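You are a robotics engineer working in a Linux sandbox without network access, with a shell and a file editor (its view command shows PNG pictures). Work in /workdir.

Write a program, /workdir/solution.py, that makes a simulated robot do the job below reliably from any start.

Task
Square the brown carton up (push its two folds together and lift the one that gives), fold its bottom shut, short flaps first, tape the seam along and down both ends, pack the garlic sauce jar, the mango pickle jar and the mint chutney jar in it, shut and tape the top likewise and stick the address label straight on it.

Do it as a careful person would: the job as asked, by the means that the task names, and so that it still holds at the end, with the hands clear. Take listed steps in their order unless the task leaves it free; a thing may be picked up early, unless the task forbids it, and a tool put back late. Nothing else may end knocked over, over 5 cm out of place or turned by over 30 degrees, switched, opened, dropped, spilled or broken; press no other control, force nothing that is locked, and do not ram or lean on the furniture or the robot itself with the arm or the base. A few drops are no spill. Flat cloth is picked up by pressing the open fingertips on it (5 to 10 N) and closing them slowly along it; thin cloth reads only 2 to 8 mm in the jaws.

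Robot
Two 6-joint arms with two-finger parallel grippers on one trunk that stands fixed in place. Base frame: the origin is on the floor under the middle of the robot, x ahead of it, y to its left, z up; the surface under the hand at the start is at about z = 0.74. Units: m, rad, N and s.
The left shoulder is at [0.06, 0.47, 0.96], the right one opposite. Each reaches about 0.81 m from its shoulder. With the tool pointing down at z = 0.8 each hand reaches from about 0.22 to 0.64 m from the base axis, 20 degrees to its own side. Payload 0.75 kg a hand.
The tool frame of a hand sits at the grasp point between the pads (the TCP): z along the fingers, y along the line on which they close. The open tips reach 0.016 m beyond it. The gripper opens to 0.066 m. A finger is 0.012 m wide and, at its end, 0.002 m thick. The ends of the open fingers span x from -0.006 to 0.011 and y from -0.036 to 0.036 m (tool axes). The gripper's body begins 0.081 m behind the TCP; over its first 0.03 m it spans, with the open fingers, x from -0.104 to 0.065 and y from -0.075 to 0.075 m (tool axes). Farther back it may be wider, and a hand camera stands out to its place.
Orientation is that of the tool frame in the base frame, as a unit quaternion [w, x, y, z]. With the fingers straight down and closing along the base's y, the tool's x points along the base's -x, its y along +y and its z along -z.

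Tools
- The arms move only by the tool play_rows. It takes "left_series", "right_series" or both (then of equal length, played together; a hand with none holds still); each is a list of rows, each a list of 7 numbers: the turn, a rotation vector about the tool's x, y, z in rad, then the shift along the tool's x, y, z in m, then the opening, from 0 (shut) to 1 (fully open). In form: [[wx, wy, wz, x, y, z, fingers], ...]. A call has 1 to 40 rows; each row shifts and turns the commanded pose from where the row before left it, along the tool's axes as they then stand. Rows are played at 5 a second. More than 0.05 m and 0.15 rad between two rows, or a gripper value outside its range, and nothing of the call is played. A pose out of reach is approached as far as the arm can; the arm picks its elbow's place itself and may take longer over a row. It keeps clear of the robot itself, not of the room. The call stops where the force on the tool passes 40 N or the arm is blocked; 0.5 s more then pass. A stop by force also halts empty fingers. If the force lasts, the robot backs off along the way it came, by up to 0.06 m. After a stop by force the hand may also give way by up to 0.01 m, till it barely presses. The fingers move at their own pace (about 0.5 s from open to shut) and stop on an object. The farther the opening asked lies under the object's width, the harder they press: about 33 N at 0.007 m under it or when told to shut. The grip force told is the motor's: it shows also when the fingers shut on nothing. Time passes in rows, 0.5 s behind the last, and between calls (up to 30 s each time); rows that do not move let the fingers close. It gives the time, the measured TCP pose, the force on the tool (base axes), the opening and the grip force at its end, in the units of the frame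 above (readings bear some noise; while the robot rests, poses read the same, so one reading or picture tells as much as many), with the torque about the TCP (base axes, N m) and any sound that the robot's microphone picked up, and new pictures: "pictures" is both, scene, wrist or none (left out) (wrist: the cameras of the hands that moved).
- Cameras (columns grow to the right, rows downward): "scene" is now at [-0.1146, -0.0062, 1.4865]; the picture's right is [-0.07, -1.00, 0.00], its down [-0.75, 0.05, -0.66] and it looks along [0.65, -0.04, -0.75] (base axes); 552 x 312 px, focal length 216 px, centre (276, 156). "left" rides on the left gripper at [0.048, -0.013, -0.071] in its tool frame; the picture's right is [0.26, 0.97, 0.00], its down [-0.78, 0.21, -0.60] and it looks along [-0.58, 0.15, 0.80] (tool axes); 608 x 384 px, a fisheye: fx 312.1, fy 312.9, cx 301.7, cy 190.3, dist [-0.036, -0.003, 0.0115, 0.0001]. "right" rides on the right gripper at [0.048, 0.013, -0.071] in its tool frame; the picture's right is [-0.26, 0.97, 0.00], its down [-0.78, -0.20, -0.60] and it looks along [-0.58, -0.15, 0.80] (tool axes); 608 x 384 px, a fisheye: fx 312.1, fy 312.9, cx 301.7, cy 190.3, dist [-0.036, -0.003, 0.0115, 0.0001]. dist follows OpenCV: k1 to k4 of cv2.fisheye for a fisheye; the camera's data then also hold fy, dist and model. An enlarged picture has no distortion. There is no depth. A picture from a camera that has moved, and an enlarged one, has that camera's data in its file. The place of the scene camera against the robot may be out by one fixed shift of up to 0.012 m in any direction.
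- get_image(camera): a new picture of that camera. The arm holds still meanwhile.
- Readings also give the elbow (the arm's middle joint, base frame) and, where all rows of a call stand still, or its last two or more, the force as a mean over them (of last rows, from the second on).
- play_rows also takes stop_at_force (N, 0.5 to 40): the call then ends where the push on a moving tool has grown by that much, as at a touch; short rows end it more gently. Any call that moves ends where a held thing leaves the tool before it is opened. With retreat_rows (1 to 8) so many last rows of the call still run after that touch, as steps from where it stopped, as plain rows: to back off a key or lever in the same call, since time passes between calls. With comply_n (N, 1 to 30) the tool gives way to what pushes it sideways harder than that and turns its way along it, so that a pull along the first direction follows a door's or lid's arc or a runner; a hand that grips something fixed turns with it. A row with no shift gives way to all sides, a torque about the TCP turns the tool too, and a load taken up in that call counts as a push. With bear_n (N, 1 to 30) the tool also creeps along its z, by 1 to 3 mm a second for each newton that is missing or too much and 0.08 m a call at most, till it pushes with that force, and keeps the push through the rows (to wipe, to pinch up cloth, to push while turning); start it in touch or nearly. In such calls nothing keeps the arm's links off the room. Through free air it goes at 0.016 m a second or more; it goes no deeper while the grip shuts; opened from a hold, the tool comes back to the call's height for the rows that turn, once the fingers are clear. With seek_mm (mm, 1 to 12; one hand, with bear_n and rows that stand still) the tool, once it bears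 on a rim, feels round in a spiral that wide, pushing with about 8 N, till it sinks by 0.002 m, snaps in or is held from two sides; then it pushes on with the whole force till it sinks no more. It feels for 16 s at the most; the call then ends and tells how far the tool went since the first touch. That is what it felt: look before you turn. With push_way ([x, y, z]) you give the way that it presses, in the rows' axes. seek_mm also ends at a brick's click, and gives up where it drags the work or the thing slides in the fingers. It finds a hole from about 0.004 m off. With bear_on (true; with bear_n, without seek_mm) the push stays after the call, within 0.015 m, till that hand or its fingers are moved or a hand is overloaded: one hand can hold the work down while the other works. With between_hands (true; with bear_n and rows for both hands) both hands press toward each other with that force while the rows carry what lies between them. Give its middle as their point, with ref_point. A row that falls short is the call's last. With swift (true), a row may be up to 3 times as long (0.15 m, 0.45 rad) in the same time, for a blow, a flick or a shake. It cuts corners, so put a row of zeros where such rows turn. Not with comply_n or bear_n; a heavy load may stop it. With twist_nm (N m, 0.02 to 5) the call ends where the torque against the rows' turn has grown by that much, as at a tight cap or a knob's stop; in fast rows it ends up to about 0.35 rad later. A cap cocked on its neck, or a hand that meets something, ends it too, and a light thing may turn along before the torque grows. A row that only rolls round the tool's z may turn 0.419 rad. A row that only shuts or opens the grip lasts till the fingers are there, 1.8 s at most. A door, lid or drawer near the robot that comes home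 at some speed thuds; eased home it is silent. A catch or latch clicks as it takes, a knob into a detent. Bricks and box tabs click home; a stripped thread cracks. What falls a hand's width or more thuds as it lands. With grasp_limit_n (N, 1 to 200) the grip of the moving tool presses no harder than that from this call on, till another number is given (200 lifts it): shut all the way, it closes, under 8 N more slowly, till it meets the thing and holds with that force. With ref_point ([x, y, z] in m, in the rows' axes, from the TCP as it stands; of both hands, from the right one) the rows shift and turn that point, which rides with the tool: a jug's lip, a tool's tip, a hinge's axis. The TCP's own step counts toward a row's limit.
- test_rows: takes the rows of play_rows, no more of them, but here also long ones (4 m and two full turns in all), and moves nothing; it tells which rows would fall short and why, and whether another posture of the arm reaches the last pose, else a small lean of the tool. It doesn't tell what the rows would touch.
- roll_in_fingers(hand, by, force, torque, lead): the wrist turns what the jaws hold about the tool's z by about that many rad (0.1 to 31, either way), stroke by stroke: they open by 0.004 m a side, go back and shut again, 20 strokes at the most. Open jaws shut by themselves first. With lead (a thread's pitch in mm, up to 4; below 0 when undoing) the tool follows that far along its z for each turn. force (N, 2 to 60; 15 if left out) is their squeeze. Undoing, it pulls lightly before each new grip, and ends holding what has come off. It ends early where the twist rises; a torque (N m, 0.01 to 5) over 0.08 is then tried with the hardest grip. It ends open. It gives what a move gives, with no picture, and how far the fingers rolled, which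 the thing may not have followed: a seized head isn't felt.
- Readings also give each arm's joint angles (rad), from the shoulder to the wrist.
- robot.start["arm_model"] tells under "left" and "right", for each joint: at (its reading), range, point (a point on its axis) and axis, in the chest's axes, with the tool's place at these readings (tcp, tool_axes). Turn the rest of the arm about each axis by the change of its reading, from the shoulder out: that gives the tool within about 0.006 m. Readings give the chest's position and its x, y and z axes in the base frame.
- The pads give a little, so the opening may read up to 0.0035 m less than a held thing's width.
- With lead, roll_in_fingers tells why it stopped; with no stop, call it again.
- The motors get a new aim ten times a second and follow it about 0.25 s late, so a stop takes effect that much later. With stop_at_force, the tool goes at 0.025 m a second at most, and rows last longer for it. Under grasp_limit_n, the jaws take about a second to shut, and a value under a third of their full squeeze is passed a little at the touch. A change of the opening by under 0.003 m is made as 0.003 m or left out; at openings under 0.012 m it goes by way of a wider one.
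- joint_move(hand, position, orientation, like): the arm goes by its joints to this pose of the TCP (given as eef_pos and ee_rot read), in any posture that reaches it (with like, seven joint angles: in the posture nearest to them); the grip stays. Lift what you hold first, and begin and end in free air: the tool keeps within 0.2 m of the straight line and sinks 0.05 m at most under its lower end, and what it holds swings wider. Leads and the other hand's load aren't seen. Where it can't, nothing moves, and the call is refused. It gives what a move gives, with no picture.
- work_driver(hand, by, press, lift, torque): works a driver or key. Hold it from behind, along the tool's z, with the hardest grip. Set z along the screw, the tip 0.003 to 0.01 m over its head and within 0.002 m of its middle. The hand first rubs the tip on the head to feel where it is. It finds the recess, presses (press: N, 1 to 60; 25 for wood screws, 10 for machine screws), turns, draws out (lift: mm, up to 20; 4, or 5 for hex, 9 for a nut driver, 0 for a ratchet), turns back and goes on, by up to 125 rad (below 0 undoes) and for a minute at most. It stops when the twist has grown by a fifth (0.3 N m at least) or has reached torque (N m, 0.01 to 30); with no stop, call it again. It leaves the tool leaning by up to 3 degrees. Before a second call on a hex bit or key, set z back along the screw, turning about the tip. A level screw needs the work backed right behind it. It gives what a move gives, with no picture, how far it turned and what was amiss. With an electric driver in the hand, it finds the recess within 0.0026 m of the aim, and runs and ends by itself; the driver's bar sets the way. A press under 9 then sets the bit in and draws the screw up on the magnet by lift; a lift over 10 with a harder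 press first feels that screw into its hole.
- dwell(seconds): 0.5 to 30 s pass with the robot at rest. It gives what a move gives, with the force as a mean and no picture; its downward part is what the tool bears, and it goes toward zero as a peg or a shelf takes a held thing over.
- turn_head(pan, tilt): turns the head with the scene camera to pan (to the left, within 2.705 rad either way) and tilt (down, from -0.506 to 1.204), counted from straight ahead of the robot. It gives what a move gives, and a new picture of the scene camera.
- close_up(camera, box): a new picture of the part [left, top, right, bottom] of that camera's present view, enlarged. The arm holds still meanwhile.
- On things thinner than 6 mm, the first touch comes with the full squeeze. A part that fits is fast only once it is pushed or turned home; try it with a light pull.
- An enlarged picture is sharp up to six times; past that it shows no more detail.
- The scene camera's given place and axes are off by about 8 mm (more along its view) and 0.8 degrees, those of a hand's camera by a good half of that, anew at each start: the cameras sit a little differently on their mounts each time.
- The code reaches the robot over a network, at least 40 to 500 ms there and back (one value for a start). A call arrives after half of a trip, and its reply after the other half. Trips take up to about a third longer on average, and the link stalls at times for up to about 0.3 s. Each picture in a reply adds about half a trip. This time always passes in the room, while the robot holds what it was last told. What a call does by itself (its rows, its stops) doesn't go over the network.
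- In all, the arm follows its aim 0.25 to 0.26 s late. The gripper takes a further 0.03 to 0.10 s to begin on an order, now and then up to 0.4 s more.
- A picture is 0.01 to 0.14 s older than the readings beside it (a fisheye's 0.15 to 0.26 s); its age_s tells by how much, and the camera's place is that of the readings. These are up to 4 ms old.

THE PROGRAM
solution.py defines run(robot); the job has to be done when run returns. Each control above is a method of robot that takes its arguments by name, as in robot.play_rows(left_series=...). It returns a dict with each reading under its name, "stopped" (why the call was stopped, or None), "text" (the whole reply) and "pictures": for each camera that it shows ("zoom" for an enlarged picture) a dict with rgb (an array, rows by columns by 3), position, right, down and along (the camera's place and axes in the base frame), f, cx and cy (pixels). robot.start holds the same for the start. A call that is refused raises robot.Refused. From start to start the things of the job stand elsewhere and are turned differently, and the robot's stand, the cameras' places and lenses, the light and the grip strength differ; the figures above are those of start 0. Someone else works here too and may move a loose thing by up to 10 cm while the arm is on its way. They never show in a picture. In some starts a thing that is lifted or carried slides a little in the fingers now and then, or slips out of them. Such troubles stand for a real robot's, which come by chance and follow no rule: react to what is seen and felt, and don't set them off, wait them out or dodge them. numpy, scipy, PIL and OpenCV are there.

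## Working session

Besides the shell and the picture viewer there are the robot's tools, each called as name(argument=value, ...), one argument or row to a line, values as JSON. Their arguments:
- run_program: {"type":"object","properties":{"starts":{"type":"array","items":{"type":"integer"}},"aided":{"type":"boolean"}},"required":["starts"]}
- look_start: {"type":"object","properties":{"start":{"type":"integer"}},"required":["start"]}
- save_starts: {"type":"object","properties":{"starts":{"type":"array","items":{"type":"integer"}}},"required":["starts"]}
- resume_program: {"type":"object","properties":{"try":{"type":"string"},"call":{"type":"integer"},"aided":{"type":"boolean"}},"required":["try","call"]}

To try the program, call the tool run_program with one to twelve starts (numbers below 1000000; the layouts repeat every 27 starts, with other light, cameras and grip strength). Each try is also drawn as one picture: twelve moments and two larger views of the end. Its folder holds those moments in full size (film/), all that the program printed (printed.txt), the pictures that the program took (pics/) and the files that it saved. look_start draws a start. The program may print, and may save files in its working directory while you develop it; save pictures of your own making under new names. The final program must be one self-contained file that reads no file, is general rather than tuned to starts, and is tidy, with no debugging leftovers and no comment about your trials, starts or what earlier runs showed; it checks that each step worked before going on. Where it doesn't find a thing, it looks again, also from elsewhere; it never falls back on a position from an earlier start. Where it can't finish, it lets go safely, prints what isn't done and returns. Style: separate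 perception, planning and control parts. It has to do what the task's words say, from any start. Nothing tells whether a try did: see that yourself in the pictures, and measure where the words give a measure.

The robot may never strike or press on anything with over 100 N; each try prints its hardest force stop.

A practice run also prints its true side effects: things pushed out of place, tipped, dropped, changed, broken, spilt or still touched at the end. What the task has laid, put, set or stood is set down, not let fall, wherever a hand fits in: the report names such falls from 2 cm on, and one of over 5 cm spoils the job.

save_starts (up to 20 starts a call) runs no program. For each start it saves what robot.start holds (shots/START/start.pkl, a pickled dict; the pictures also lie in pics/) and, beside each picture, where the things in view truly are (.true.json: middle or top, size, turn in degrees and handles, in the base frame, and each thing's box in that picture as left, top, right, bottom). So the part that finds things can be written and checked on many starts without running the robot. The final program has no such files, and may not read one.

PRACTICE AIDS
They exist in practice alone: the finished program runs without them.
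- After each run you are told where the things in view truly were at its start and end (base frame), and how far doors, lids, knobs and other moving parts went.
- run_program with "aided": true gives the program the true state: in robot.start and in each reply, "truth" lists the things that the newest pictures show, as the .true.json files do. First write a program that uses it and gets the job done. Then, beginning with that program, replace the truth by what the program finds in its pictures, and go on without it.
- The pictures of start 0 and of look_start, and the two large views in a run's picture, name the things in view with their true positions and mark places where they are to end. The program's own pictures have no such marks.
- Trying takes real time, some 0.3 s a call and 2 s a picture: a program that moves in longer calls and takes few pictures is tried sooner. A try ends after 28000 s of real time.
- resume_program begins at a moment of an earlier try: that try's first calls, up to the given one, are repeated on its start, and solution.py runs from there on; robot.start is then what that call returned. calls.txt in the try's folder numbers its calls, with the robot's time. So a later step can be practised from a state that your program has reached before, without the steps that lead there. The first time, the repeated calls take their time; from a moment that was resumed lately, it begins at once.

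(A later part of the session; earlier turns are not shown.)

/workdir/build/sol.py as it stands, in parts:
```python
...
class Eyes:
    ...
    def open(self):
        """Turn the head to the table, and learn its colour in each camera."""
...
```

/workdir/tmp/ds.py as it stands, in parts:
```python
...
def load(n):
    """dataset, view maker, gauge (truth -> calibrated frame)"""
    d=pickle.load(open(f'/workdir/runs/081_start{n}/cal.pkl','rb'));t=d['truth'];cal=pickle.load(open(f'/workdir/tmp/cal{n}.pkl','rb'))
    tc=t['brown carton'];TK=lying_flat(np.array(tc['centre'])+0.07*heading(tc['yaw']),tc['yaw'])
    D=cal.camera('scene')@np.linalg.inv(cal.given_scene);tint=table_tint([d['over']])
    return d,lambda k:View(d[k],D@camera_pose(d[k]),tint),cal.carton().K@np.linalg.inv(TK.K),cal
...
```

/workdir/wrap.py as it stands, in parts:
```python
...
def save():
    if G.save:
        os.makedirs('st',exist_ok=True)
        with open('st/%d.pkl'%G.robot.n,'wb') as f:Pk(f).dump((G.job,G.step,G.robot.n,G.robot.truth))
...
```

```bash
cd /workdir && cat mont.py | head -30; python3 - <<'EOF'
from PIL import Image, ImageDraw
names=['475_zoom','479_zoom','484_zoom','489_zoom','497_zoom','500_right','503_right','512_zoom','513_zoom','515_right','517_right','522_zoom','523_zoom']
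names=names[4:]
W,H=520,330
M=Image.new('RGB',(W*3,H*3))
for i,n in enumerate(names):
    im=Image.open(f'runs/096_start1103/pics/{n}.png').convert('RGB'); im.thumbnail((W,H))
    ImageDraw.Draw(im).text((4,4),n,fill=(0,0,255))
    M.paste(im,((i%3)*W,(i//3)*H))
M.save('tmp/m1103.png')
EOF
sed -n 120,142p src/d_plan.py; sed -n 495,515p src/d_plan.py; grep -n "def fit_grip" -A32 src/e_see.py
```

```text
import sys,glob
from PIL import Image,ImageDraw
# usage: mont.py cols scale files...
cols=int(sys.argv[1]);sc=float(sys.argv[2]);fs=sys.argv[3:]
ims=[Image.open(f).convert('RGB') for f in fs]
w=int(max(i.width for i in ims)*sc);h=int(max(i.height for i in ims)*sc)
W=Image.new('RGB',(w*cols,h*((len(ims)+cols-1)//cols)))
for k,(f,i) in enumerate(zip(fs,ims)):
    i=i.resize((int(i.width*sc),int(i.height*sc)),Image.LANCZOS)
    ImageDraw.Draw(i).text((3,3),f.split('/')[-1][:-4],fill=(255,255,0))
    W.paste(i,((k%cols)*w,(k//cols)*h))
W.save('/workdir/tmp/m.png')


# The gun's frame lies in its middle: x from the handle to the nose, z from its side plate to its roll.
ROLLER, GUN_WEIGHT = np.array([0.1415, -0.0505, 0.0]), 4.5
GUN_BALLS = np.array([[0.035 + 0.03 * np.cos(t), 0.008 + 0.03 * np.sin(t), 0, 0.031] for t in np.radians(np.arange(0, 360, 60))]
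                     + [[0.1415, -0.0505, z, 0.014] for z in (-0.016, 0.016)] + [[0.105, -0.035, z, 0.02] for z in (-0.012, 0.012)]
                     + [[x, -0.017, 0, 0.018] for x in (-0.05, -0.08, -0.11, -0.14)])
GUN_GRIP, GUN_HEIGHT = pose([-0.04, -0.017, -0.007], axes(lean(X, 35), y=-Y)), TABLE + 0.029


def drooped(grip, angle):
    """The grip after the gun's head has sunk by this angle round the line between the fingers."""
    return turned(grip, rot(Y, -angle), grip[:3, 3])


def gun_blocks(gun):
    """Blocks round the roll, the handle and the nose of the gun as it lies."""
    yaw = yaw_of(gun[:3, 0])
    return [Post(apply(gun, [0.035, 0.008, TABLE - GUN_HEIGHT]), 0.056, 0.052), standing(apply(gun, [-0.088, -0.017, 0]), yaw, [0.13, 0.022, 0.046]),
            standing(apply(gun, [0.115, -0.04, 0]), yaw, [0.08, 0.045, 0.058])]


JAR_RADIUS, JAR_HEIGHT = 0.024, 0.066
        poses = [self.T @ put(ROLLER, [x, 0, z], rot(Y, rise) @ np.column_stack([X, Z, -Y])) @ grip for x, z, rise, _, _ in keys]
        return poses, [self.T[:3, :3] @ [along, 0, up] for *_, along, up in keys]


def plan_gun(gun, grip, blocks):
    """The right hand's ways down to the gun's handle; a little askew where the wrist would be at its end."""
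    choices = []
    for askew in (0, -4, 4, -8, 8, -12, 12):
        T = gun @ grip
        T = turned(T, rot(Z, askew), T[:3, 3])
        above = turned(T, rot(gun[:3, 1], -18), T[:3, 3])
        choices.append(([shifted(above, 0.11 * Z), shifted(T, 0.03 * Z), T], 0.03 * abs(askew), askew))
    return find_ways("right", choices, 0.75, blocks)


def plan_gun_aside(gun, blocks):
    """A place for the gun that is farther from the carton."""
    places = [pose([x, min(gun[1, 3] - 0.06, -0.535), GUN_HEIGHT], rot(Z, yaw)) for x in (0.42, 0.45) for yaw in (-10, 0, 10)]
    return max(places, key=lambda T: merit_of(lambda: plan_gun(T, GUN_GRIP, blocks)[:1]))


362:def fit_grip(view, hand, grip):
363-    """The hand's pose on the gun that it took with this grip and that has drooped since, and the share of the outline that is found."""
364-    sights = [Sight(view, Hull(GUN_ROLLER), view.like(ORANGE, 0.35), dark_hides=False), Sight(view, Hull(GUN_HANDLE), view.red())]
365-
366-    def fit(droop):
367-        def build(x):
368-            return shifted(hand @ np.linalg.inv(drooped(grip, droop + 6 * x[0])), 0.001 * x[1:])[None], view.T
369-
370-        return Fit(sights, build, 4, narrowing(view, hand[:3, 3], 0.012))
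371-
372-    best = max(map(fit, (0, 6, 12, 18, 24)), key=lambda f: f.matched)
373-    return np.linalg.inv(best.poses[0]) @ hand, best.share
374-
375-
376-def find_edge(view):
377-    """How far ahead the table begins."""
378-    xs, green = np.arange(0.15, 0.5, 0.002), view.like(GREEN_TABLE, 0.1) * (1 - view.dark)
379-    lines = view.sample(green, view.project(np.array([[[x, y, TABLE] for x in xs] for y in np.linspace(-0.3, 0.3, 25)])))
380-    return float(np.median(xs[np.cumsum(0.5 - lines, axis=1)[:, :100].argmax(axis=1)]))
381-
382-
383-def search_carton(view, carton, within, turns):
384-    """Where a carton of this shape fills the brown of a view best, and how well."""
385-    K, score = search(view, view.like(BROWN, 0.22), carton.but(K=np.eye(4)).corners(), carton.K, turns, within)
386-    return carton.but(K=K), score
387-
388-
389-def fit_carton(view, carton, off=0.02):
390-    """The carton whose outline matches the view, from one that is this far off; also the share of the outline that is found."""
391-    def state(x):
392-        flaps = {} if len(x) == 4 else dict(lower=carton.lower + 2 * x[4:8] * (min(carton.lower) < 45),
393-                                            upper=carton.upper + 4 * x[8:] * (not carton.taped()))
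394-        return carton.but(K=slid(carton.K, x[:3] * [0.02, 0.02, 0.2]), square=carton.square + 8 * x[3] * (carton.square != FLAT), **flaps).rested()
```

View /workdir/tmp/m1103.png

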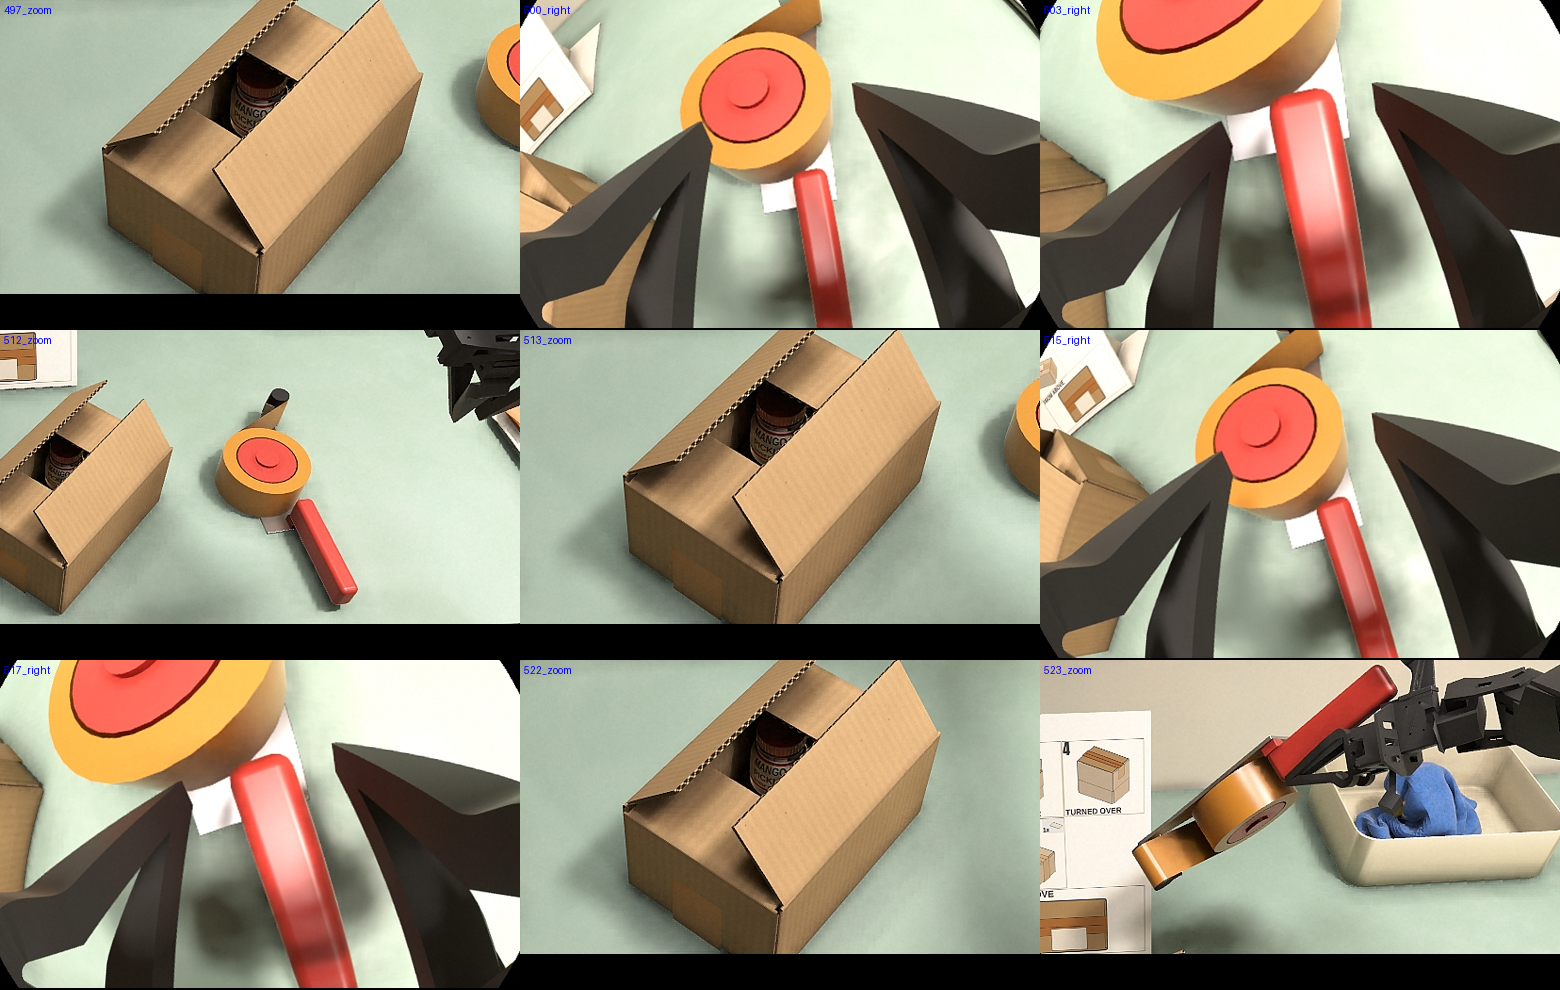

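```bash
cd /workdir && python3 - <<'EOF'
from PIL import Image, ImageDraw
import glob, json, numpy as np
# find zooms of the gun in the hand: those whose camera looks like 523's
ref=json.load(open('runs/096_start1103/pics/523_zoom.json'))
print(ref)
for run in ['1103','1105','1097']:
    for f in sorted(glob.glob(f'runs/096_start{run}/pics/*_zoom.json')):
        j=json.load(open(f))
        if abs(j['f']-ref['f'])/ref['f']<0.2 and abs(j.get('cx',0)-ref.get('cx',0))<150 and abs(j.get('cy',0)-ref.get('cy',0))<150 and np.dot(j['along'],ref['along'])>0.99:
            print(f, round(j['f']), j.get('cx'), j.get('cy'))
EOF
cat rp.py | head -60; cat wrap.py | head -120
```

```text
{'position': [-0.1178, -0.0089, 1.4824], 'right': [-0.099, -0.9951, 0.0], 'down': [-0.7799, 0.0776, -0.6211], 'along': [0.6181, -0.0614, -0.7837], 'f': 840.1, 'cx': 48.8, 'cy': 432.9, 'age_s': 0.036}
runs/096_start1103/pics/219_zoom.json 814 39.5 490.8
runs/096_start1103/pics/523_zoom.json 840 48.8 432.9
runs/096_start1105/pics/230_zoom.json 805 27.7 485.5
runs/096_start1105/pics/341_zoom.json 807 36.8 492.3
runs/096_start1105/pics/424_zoom.json 808 36.7 493.8
runs/096_start1105/pics/726_zoom.json 832 31.8 430.4
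runs/096_start1097/pics/229_zoom.json 822 49.9 489.6
runs/096_start1097/pics/283_zoom.json 808 76.9 479.0
runs/096_start1097/pics/585_zoom.json 840 49.0 419.2
"""Offline access to recorded runs."""
import sys,os,glob,pickle
sys.path.insert(0,'/workdir')
import wrap
from wrap import *
G.save=False
def folder(r,n):return '/workdir/runs/%03d_start%d'%(r,n)
@functools.cache
def numbers(d):
    R=records(d);return dict(zip([k for k in R if not isinstance(R[k][2],str) and R[k][2]['pictures']][::-1],sorted({int(f.split('_')[0]) for f in os.listdir(d+'/pics')})[::-1]))
@functools.cache
def records(d):
    out={}
    with open(d+'/replies.pkl','rb') as f:
        while True:
            try:n,name,kw,r=pickle.load(f)
            except EOFError:return out
            out[n]=(name,kw,r)
def with_rgb(d,n,r):
    if isinstance(r,str):return r
    return {**r,'pictures':{k:{**v,'rgb':cv2.imread('%s/pics/%03d_%s.png'%(d,numbers(d)[n],k))[...,::-1].copy()} for k,v in r['pictures'].items()}}
class Replay:
    """Gives the recorded pictures in order; a motion gives the last reading before the next picture."""
    class Refused(Exception):pass
    def __init__(s,d,n=0):s.d=d;s.R=records(d);s.n=n;s.start=with_rgb(d,0,s.R[0][2]) if n==0 else {}
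    def __getattr__(s,name):
        def call(**kw):
            seen=('get_image','close_up','turn_head')
            nxt=min([k for k in s.R if k>s.n and s.R[k][0] in seen],default=None)
            if nxt is None:raise Stop
            if name in seen:
                while s.R[nxt][0]!=name or s.R[nxt][1].get('camera')!=kw.get('camera'):nxt=min(k for k in s.R if k>nxt)
                s.n=nxt;G.robot.n=nxt;return with_rgb(s.d,nxt,s.R[nxt][2])
            k=max(k for k in s.R if k<nxt and not isinstance(s.R[k][2],str) and 'left_eef_pos' in s.R[k][2])
            return {**s.R[k][2],'stopped':None,'text':''}
        return call
def state(d,n,out=None):
    G.out=out or sys.stdout;G.robot=Proxy(Replay(d,n),n)
    if n==0:G.job=Job(G.robot)
    else:G.job,G.step,G.robot.n,G.robot.truth=Un(open('%s/st/%d.pkl'%(d,n),'rb')).load()
    return G.job
def view_at(job,d,n,R=None):
    """The view of call n under the job's calibration."""
    R=R or records(d);r=with_rgb(d,n,R[n][2]);name=R[n][1].get('camera','scene');p=list(r['pictures'].values())[0];e=job.eyes
    k=max(k for k in R if k<=n and not isinstance(R[k][2],str) and 'left_eef_pos' in R[k][2]);job.arms.reading=R[k][2]
    given=e.calibration.given_scene if name=='scene' else camera_pose(p)
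    return View(p,e.place(name)@np.linalg.inv(given)@camera_pose(p),e.tint[name])
def show(ims,cols,name='/workdir/tmp/m.png',scale=1):
    ims=[np.dstack([np.uint8(np.clip(i,0,1)*255)]*3) if i.ndim==2 else i for i in ims];ims=[cv2.resize(i,None,fx=scale,fy=scale,interpolation=cv2.INTER_AREA) for i in ims]
    H=max(i.shape[0] for i in ims);W=max(i.shape[1] for i in ims);ims=[np.pad(i,((0,H-i.shape[0]),(0,W-i.shape[1]),(0,0))) for i in ims];ims+=[ims[0]*0]*(-len(ims)%cols)
    cv2.imwrite(name,np.vstack([np.hstack(ims[i:i+cols]) for i in range(0,len(ims),cols)])[...,::-1])
def draw(v,c,col=(0,255,255)):
    poses,halves=c.panels();B=Boxes(halves,0.004);W,px,_=B.edges(v,poses);d=W-v.T[:3,3];n=np.linalg.norm(d,axis=1);im=v.rgb.copy()
    for x,y in px[first_hit(v.T[:3,3],d/n[:,None],poses,halves)>n-0.001].round().astype(int):
        if 0<=x<im.shape[1] and 0<=y<im.shape[0]:im[y,x]=col
    return im
def explain(hand,poses,opening,blocks,work=None,load=None):
    for path in joint_paths(hand,poses) or [None]:
        if path is None:print('  no path');continue
        r=[]
"""Development wrapper round build/sol.py: logs, saves states (st/CALL.pkl), resumes (cfg.json), records replies for replay."""
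import sys,json,pickle,time,os,traceback,functools
sys.path.insert(0,os.environ.get('SOL','/workdir/build'))
import sol
from sol import *
np.set_printoptions(precision=4,suppress=True,linewidth=190)
class G:robot=None;job=None;step=0;depth=0;out=None;save=True
def log(*a):
    r=G.robot;line='%4d %5.0f '%(r.n,r.t)+'  '*G.depth+' '.join(map(str,a))
    if G.out is None:G.out=open('log.txt','a')
    G.out.write(line+'\n');G.out.flush()
class Proxy:
    def __init__(s,robot,n=0):
        s.r=robot;s.start=robot.start;s.Refused=robot.Refused;s.n=n;s.t=0;s.truth={};s.now=[];s.note(robot.start);s.rec=None
        if G.save:s.rec=open('replies.pkl','wb');s.record('start',{},robot.start)
    def record(s,name,kw,r):
        if s.rec:pickle.dump((s.n,name,kw,r if isinstance(r,str) else {**r,'pictures':{k:{a:b for a,b in v.items() if a!='rgb'} for k,v in (r.get('pictures') or {}).items()}}),s.rec);s.rec.flush()
    def note(s,r):
        s.t=r.get('time_s',s.t)
        if r.get('truth'):s.now=r['truth'];s.truth.update({t['name']:t for t in s.now})
    def __getattr__(s,name):
        def call(**kw):
            if s.t>getattr(G,'limit',1e9):raise Stop
            s.n+=1
            try:r=getattr(s.r,name)(**kw)
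            except s.Refused as e:log('REFUSED',name,str(e)[:200]);s.record(name,kw,str(e));raise
            s.note(r);s.record(name,kw,r)
            if r.get('stopped'):log('STOPPED',r['stopped'][:200])
            h=[x for x in re.findall(r'heard: (.*)',r.get('text','')) if x!='rip']
            if h:log('heard',*h)
            return r
        return call
class Pk(pickle.Pickler):
    def persistent_id(s,o):
        if isinstance(o,Proxy):return 'robot'
        if isinstance(o,np.ndarray) and o.size>50000:return ('a',o.shape)
class Gone:pass
class Un(pickle.Unpickler):
    def find_class(s,m,n):
        try:return super().find_class(m,n)
        except AttributeError:return Gone
    def persistent_load(s,p):return G.robot if p=='robot' else np.zeros(p[1],np.uint8)
def save():
    if G.save:
        os.makedirs('st',exist_ok=True)
        with open('st/%d.pkl'%G.robot.n,'wb') as f:Pk(f).dump((G.job,G.step,G.robot.n,G.robot.truth))
def true_carton(truth):
    L={t['name'][13:]:t for t in truth if t['name'].startswith('brown carton') and 'inside' not in t['name']}
    sq=[t['now'] if n!='back wall' else 180-t['now'] for n,t in L.items() if n in('left wall','right wall','back wall')]
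    if not sq:return None
    th=np.radians(sq[0]);e=np.array([np.cos(th),-np.sin(th),0])*0.07
    mid={'':np.array([0,0.0018,0])-e,'front':np.array([0,0.0018,0])-e,'back':e-[0,0.0018,0],'left':np.array([-0.1068,0,0]),'right':np.array([0.1068,0,0])}
    M=[];P=[]
    for n,t in L.items():
        w=n.split()
        if not w or w[1]=='wall':M.append(mid[w[0] if w else '']);P.append(t['centre'])
        else:M.append(mid[w[0]]+Z*0.0505*(1 if w[1]=='top' else -1));P.append(t['pivot'])
    M=np.array(M);P=np.array(P);U,S,V=np.linalg.svd((P-P.mean(0)).T@(M-M.mean(0)));R=U@np.diag([1,1,np.linalg.det(U@V)])@V
    return pose(P.mean(0)-R@M.mean(0),R),sq[0],{''.join(w[0] for w in n.split()[:2]):round(t['now']) for n,t in L.items() if 'flap' in n and abs(t['now'])>1}
def mm(v):return '('+' '.join('%.0f'%(x*1e3) for x in v)+')'
def desc(c):return '%s y%.1f sq%.0f %s up%s lo%s'%(mm(c.middle()),c.yaw(),c.square,'stands' if c.stands() else 'lies',[int(round(a)) for a in c.upper],[int(round(a)) for a in c.lower])
def truth_line():
    t=true_carton(G.robot.now)
    return '' if t is None else '| TRUE %s y%.1f z%s sq%.0f %s'%(mm(t[0][:3,3]),yaw_of(t[0][:3,0]),t[0][:3,2].round(2),t[1],' '.join('%s%d'%kv for kv in sorted(t[2].items())))
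def thing(name):
    t=[t for t in G.robot.now if t['name']==name]
    return '| TRUE %s y%.1f tilt%g'%(mm(t[0]['centre']),t[0]['yaw'],t[0]['tilt']) if t else ''
def short(a):
    if isinstance(a,Way):return '%s:%s:%.2f'%(a.hand[0],re.sub(r'np\.\w+|\s','',str(a.note))[:40] if not isinstance(a.note,(np.ndarray,Tube)) else '',a.merit)
    if isinstance(a,Carton):return desc(a)
    if isinstance(a,Station):return [k for k,v in vars(sol).items() if v is a][0]
    if isinstance(a,np.ndarray):return mm(a[:3,3]) if a.shape==(4,4) else mm(a) if a.shape==(3,) else '.'
    if isinstance(a,(list,tuple)):return '['+' '.join(short(x) for x in a[:4])+']'
    if isinstance(a,(float,np.floating)):return '%.4g'%a
    return str(a) if isinstance(a,(str,int,bool,np.bool_,type(None))) else '.'
def watch(cls,name,after=None,enter=False,saves=False):
    if not hasattr(cls,name):return
    f=getattr(cls,name)
    @functools.wraps(f)
    def g(s,*a,**k):
        if enter:log('>',name,*map(short,a));G.depth+=1
        t0=time.process_time()
        try:r=f(s,*a,**k)
        finally:G.depth-=enter
        dt=time.process_time()-t0
        if after:
            x=after(s,r,*a,**k)
            if x is not None:log(name,x,'[%.0fs]'%dt if dt>3 else '')
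        if saves:save()
        return r
    setattr(cls,name,g)
for n in 'bring carry fold_shorts hook_longs fold_longs take_jar stand_jar take_gun lay_gun peel_label recover give_up start move_gun_aside withdraw'.split():watch(Job,n,enter=True)
watch(Table,'find_carton',lambda s,r,*a,**k:desc(s.carton)+' '+truth_line(),saves=True)
watch(Table,'carton_is_still',lambda s,r:None if r else 'NO '+truth_line())
watch(Table,'find_jar',lambda s,r,name,hand=None:'%s %s %s moved %.1f %s'%(name,hand,mm(s.jars[name]),r*1e3,thing(name)))
watch(Table,'find_gun',lambda s,r,hand=None:'%s %s y%.1f moved %.1f %s'%(hand,mm(s.gun[:3,3]),yaw_of(s.gun[:3,0]),r*1e3,thing('red tape gun')))
watch(Table,'find_label',lambda s,r,hand=None:'%s %s y%.1f moved %.1f %s'%(hand,mm(s.label[:3,3]),yaw_of(s.label[:3,0]),r*1e3,thing('address label')))
watch(Table,'confirm_label',lambda s,r,place:'%s y%.1f %s'%(mm(place[:3,3]),yaw_of(place[:3,0]),thing('address label')))
watch(Station,'place',lambda s,r,*a:short(r))
watch(Calibration,'add',lambda s,r,name,*a:None if r else name+' not found')
watch(Job,'look_round',lambda s,r:'zero L%s R%s looks %d'%(*(np.degrees(s.arms.arm[h].zero).round(1) for h in HANDS),len(s.eyes.calibration.looks)))
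watch(Job,'touch_folds',lambda s,r,tube,sq:'slack %s right z %.1f miss %.1f'%(mm(tube.slack),(s.arms.spot('right',tube.TIPS['right'])[2]-TABLE)*1e3,s.arms.miss('right')[2]*1e3))
watch(Job,'lift_fold',lambda s,r,*a:'%s below %.4f'%(r,s.below_fold))
def beta(r):return np.degrees(np.arctan2(r[0,2],-r[2,2]))
def true_grip(arms,near):
    T=arms.pose('right');TG=true_gun(G.robot.now,T@np.linalg.inv(near));return None if TG is None else np.linalg.inv(TG)@T
def gdesc(g):return 'none' if g is None else '%s beta %.1f roller-in-hand %s'%(mm(g[:3,3]),beta(g),mm(apply(np.linalg.inv(g),ROLLER)))
def roller_line(ro):
    G.robot.now=ro.arms.reading.get('truth',[]);TG=true_gun(G.robot.now,ro.arms.pose('right')@np.linalg.inv(ro.grip));tc=true_carton(G.robot.now)
    s='felt (%.0f 0 %.0f) gap %.4f'%(ro.deeper*1e3,ro.aside*1e3,ro.arms.gap('right'))
    if TG is None or tc is None:return s
    R=tc[0][:3,:3]*np.sign(np.diag(tc[0][:3,:3].T@ro.lid.T[:3,:3]));p=R.T@(apply(TG,ROLLER)-tc[0][:3,3])-HALF[2]*Z
    return s+' TRUE roller %s axis %s carton %s y%.1f'%(mm(p),(R.T@TG[:3,2]).round(2),mm(tc[0][:3,3]),yaw_of(R[:,0]))
watch(Table,'find_grip',lambda s,r,g:gdesc(r)+' | TRUE '+gdesc(true_grip(s.eyes.arms,r)))
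watch(Roller,'push',lambda s,r,key,feel,times=1,shift=(0,0):'roll (%.0f %.0f) x%g rips %d %s %s n%d'%(key[0]*1e3,key[1]*1e3,times,r,roller_line(s),mm(shift),s.arms.heard.count('rip')))
watch(Job,'lay_strip',lambda s,r:r,enter=True)
watch(Table,'seam_is_taped',lambda s,r:'find_tape %s'%r)
watch(Table,'jar_stands',lambda s,r,foot,hand:"%s %s %s"%(r,mm(foot),min((thing(n) for n in LIDS if thing(n)),key=lambda t:np.abs(np.array(re.findall(r"-?\d+",t)[:2],float)-foot[:2]*1e3).sum(),default="")))
watch(Arms,'grasp',lambda s,r,hand,name,*a,**k:'%s %s gap %.4f miss %s'%(hand,name,s.gap(hand),mm(s.miss(hand))))
watch(Arms,'settle',lambda s,r,hand,*a,**k:None if r or (np.linalg.norm(s.miss(hand))<0.003 and 'along' not in k) else '%s FAILED miss %s'%(hand,mm(s.miss(hand))))
```

```bash
cd /workdir && python3 mont.py 3 0.9 runs/096_start1103/pics/219_zoom.png runs/096_start1103/pics/523_zoom.png runs/096_start1105/pics/726_zoom.png runs/096_start1097/pics/585_zoom.png runs/096_start1097/pics/229_zoom.png runs/096_start1097/pics/283_zoom.png runs/096_start1105/pics/230_zoom.png runs/096_start1105/pics/341_zoom.png runs/096_start1105/pics/424_zoom.png; sed -n 120,200p wrap.py; cat tmp/h4.py; cat tmp/h5.py; cat cfg.json
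```

```text
watch(Arms,'settle',lambda s,r,hand,*a,**k:None if r or (np.linalg.norm(s.miss(hand))<0.003 and 'along' not in k) else '%s FAILED miss %s'%(hand,mm(s.miss(hand))))
class Stop(BaseException):pass
_attempt=Job.attempt
def attempt(s,name,step,*a,**k):
    i=G.order=getattr(G,'order',-1)+1
    if i<G.step:return True
    if i>=G.until:raise Stop
    G.step=i;log('==',name);save();ok=_attempt(s,name,step,*a,**k);G.times.append('%d:%.0f'%(i,G.robot.t));return ok
Job.attempt=attempt
def _print(*a):
    log('PRINT',*a);print('[%d]'%G.robot.n,*[str(x)[:110] for x in a]);G.most=getattr(G,'most',99)-1
    if G.most<0:raise Stop
sol.print=_print
def run(robot,cfg=None):
    cfg=cfg or json.load(open('/workdir/cfg.json'));G.until=cfg.get('until',99);G.times=[];G.robot=Proxy(robot);print(time.strftime('%H:%M:%S'),end=' ')
    p=robot.start.get('pictures',{}).get('zoom')
    G.most=cfg.get('troubles',5);G.limit=cfg.get('limit',1500)
    if 'resumes' in cfg:
        for c in cfg['resumes']:
            d,n=c['at'];d='/workdir/runs/'+d
            with open(d+'/replies.pkl','rb') as f:
                while True:
                    rec=pickle.load(f)
                    if rec[0]==n:break
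            if abs(float([l for l in open(d+'/calls.txt') if l.split()[0]==str(n)][0].split()[1])-robot.start['time_s'])<0.06 and (p is None or np.allclose(np.r_[rec[3]['pictures']['zoom']['along'],rec[3]['pictures']['zoom']['f']],np.r_[p['along'],p['f']])):cfg={**c,'resume':'%s/st/%d.pkl'%(d,n)};G.until=cfg.get('until',99);break
        else:raise SystemError('no state')
    if cfg.get('hook'):exec(open(cfg['hook']).read(),globals())
    try:
        if cfg.get('resume'):
            G.job,G.step,G.robot.n,G.robot.truth=Un(open(cfg['resume'],'rb')).load();G.step=cfg.get('step',G.step)
            if cfg.get('first'):exec(cfg['first'],{**globals(),'job':G.job})
        else:G.job=Job(G.robot)
        G.job.run()
    except Stop:
        log('stop')
        if G.order==G.until:G.step=G.until;save()
    except Exception:log('CRASH',traceback.format_exc());print('CRASH',traceback.format_exc()[-400:])
    print('steps',*G.times,'cpu %.0f'%time.process_time(),time.strftime('%H:%M:%S'))

def step_log(cls,name,line):
    """log a line after each call of an Arms method"""
    watch(cls,name,lambda s,r,*a,**k:line(s))
def lidline(arms):
    Ti=np.linalg.inv(Lid(G.job.table.carton).T);G.robot.now=arms.reading.get('truth',[])
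    return ' '.join('%s e%s F%s g%.0f'%(h[0],mm(Ti[:3,:3]@arms.miss(h)),np.round(arms.reading[h+'_wrist_force']).astype(int),arms.gap(h)*1e3) for h in HANDS)+re.sub(r'z\[.*?\]','',truth_line())
def true_gun(truth,near):
    """The gun's true pose, from its truth record and a pose near it."""
    t=[t for t in truth if t['name']=='red tape gun']
    if not t:return None
    t=t[0];box=CORNERS*np.array(t['size'])/2
    from scipy.optimize import least_squares
    def at(x):return pose(x[:3],near[:3,:3]@rot_exp(x[3:]))
    def res(x):
        T=at(x);z=apply(T,box)[:,2]
        return np.r_[(x[:3]-t['centre'])/3e-4,(apply(T,[-0.0935,-0.0172,0])-t['handles'][0])/3e-4,(np.array([z.min(),z.max()])-t['foot_top_z'])/3e-4,(np.degrees(np.arccos(min(T[2,2],1)))-t['tilt'])/.3,((yaw_of(T[:3,0])-t['yaw']+180)%360-180)*np.hypot(*T[:2,0])/.3]
    s=least_squares(res,np.r_[t['centre'],0,0,0]);return at(s.x)
watch(Arms,'swing',lambda s,r,**k:None if max(np.abs(s.joints(h)-s.arm[h].aim).max() for h in HANDS)<0.25 else 'POSTURE OFF %s'%[(s.joints(h)-s.arm[h].aim).round(2) for h in HANDS])
watch(Arms,'_pass_straight_wrist',lambda s,r,*a:'hop')
def line(arms):
    Ti=np.linalg.inv(Lid(G.job.table.carton).T);G.robot.now=arms.reading.get('truth',[]);t=true_carton(G.robot.now)
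    return ' '.join('%s%s g%.0f'%(h[0],mm(Ti[:3,:3]@arms.miss(h)),arms.gap(h)*1e3) for h in HANDS)+(' | %s y%.1f z%s sq%.0f %s'%(mm(Ti[:3,:3]@(t[0][:3,3]-G.job.table.carton.middle())),yaw_of(t[0][:3,0]),t[0][:3,2].round(2),t[1],' '.join('%s%d'%kv for kv in sorted(t[2].items()))) if t else '')
def traced(name):
    f=getattr(Job,name)
    def g(s,*a,**k):
        G.lid=getattr(G,'lid',0)+1
        try:return f(s,*a,**k)
        finally:G.lid-=1
    setattr(Job,name,g)
for n in ('hook_longs','fold_longs'):traced(n)
watch(Arms,'trace',lambda s,r,*a,**k:line(s) if getattr(G,'lid',0) else None)
exec(open('/workdir/tmp/h4.py').read())
_bring=Job.bring
def bring(s,station):
    if station is TURNING and not getattr(G,'forced',0) and int(abs(G.robot.start['right_wrist_force'][0])*10+abs(G.robot.start['left_torque'][0])*100+abs(G.robot.start['left_torque'][1])*100+.5)%3==2:
        G.forced=1;c=s.table.carton;log('FORCED slide');s.carry(c.but(K=shifted(turned(c.K,rot(Z,-7),c.middle()),np.array([0.02,0.015,0]))))
    return _bring(s,station)
Job.bring=bring
{"hook":"/workdir/tmp/h5.py","troubles":6,"limit":2200}
```

View /workdir/tmp/m.png

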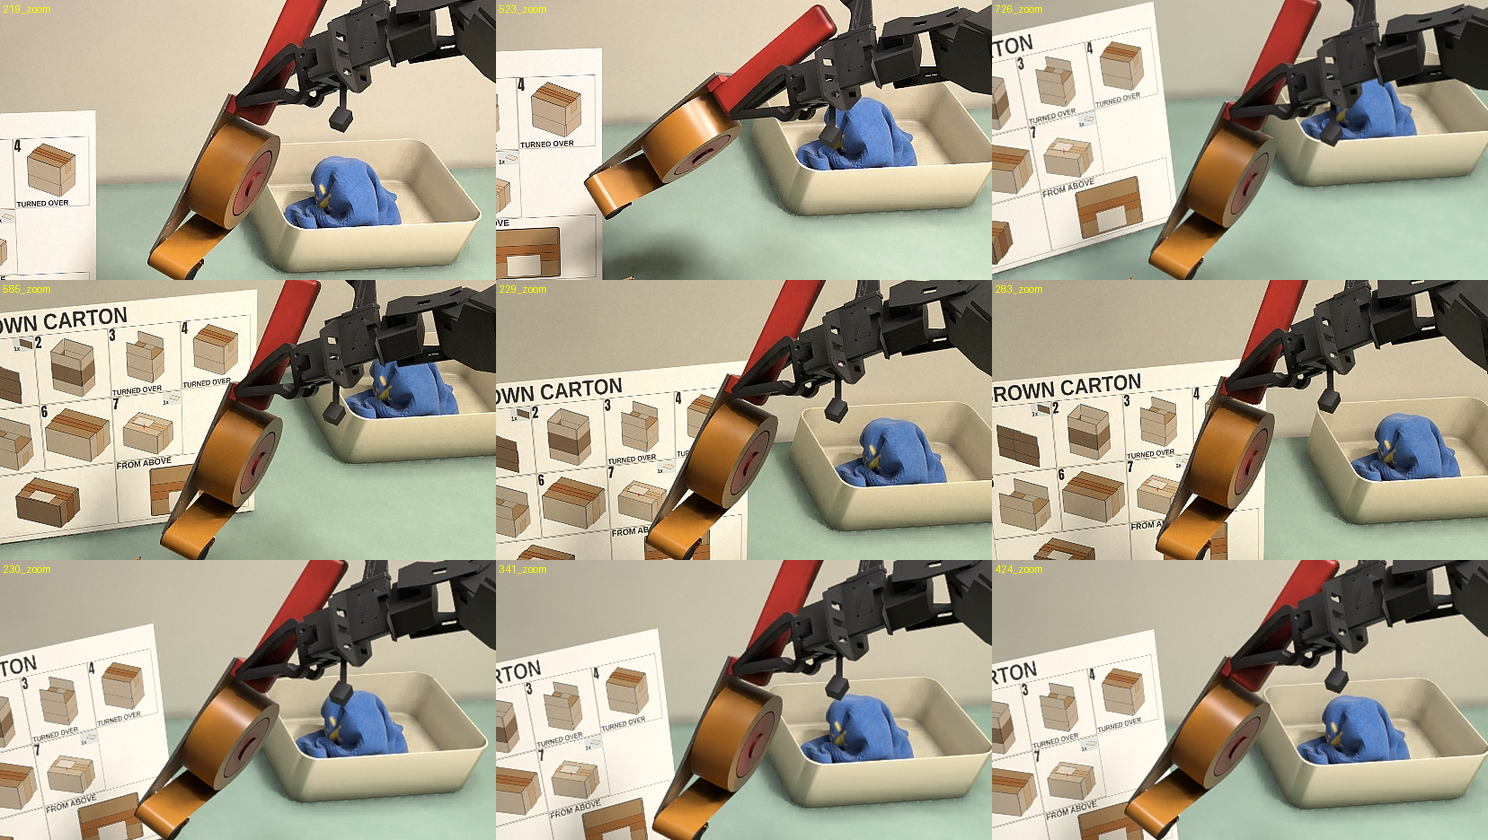

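```bash
cd /workdir && python3 - <<'EOF'
from PIL import Image, ImageDraw
import glob
runs=[1081,1086,1094,1095,1101,1105,1106,1083,1089,1097,1098]
W,H=500,330
M=Image.new('RGB',(W*3,H*4))
for i,r in enumerate(runs):
    f=sorted(glob.glob(f'runs/096_start{r}/pics/*_zoom.png'),key=lambda f:int(f.split('/')[-1].split('_')[0]))[-1]
    im=Image.open(f).convert('RGB'); im.thumbnail((W,H))
    ImageDraw.Draw(im).text((4,4),f'{r} '+f.split('/')[-1],fill=(0,0,255))
    M.paste(im,((i%3)*W,(i//3)*H))
M.save('tmp/end096.png')
EOF
```

```text
(no output)
```

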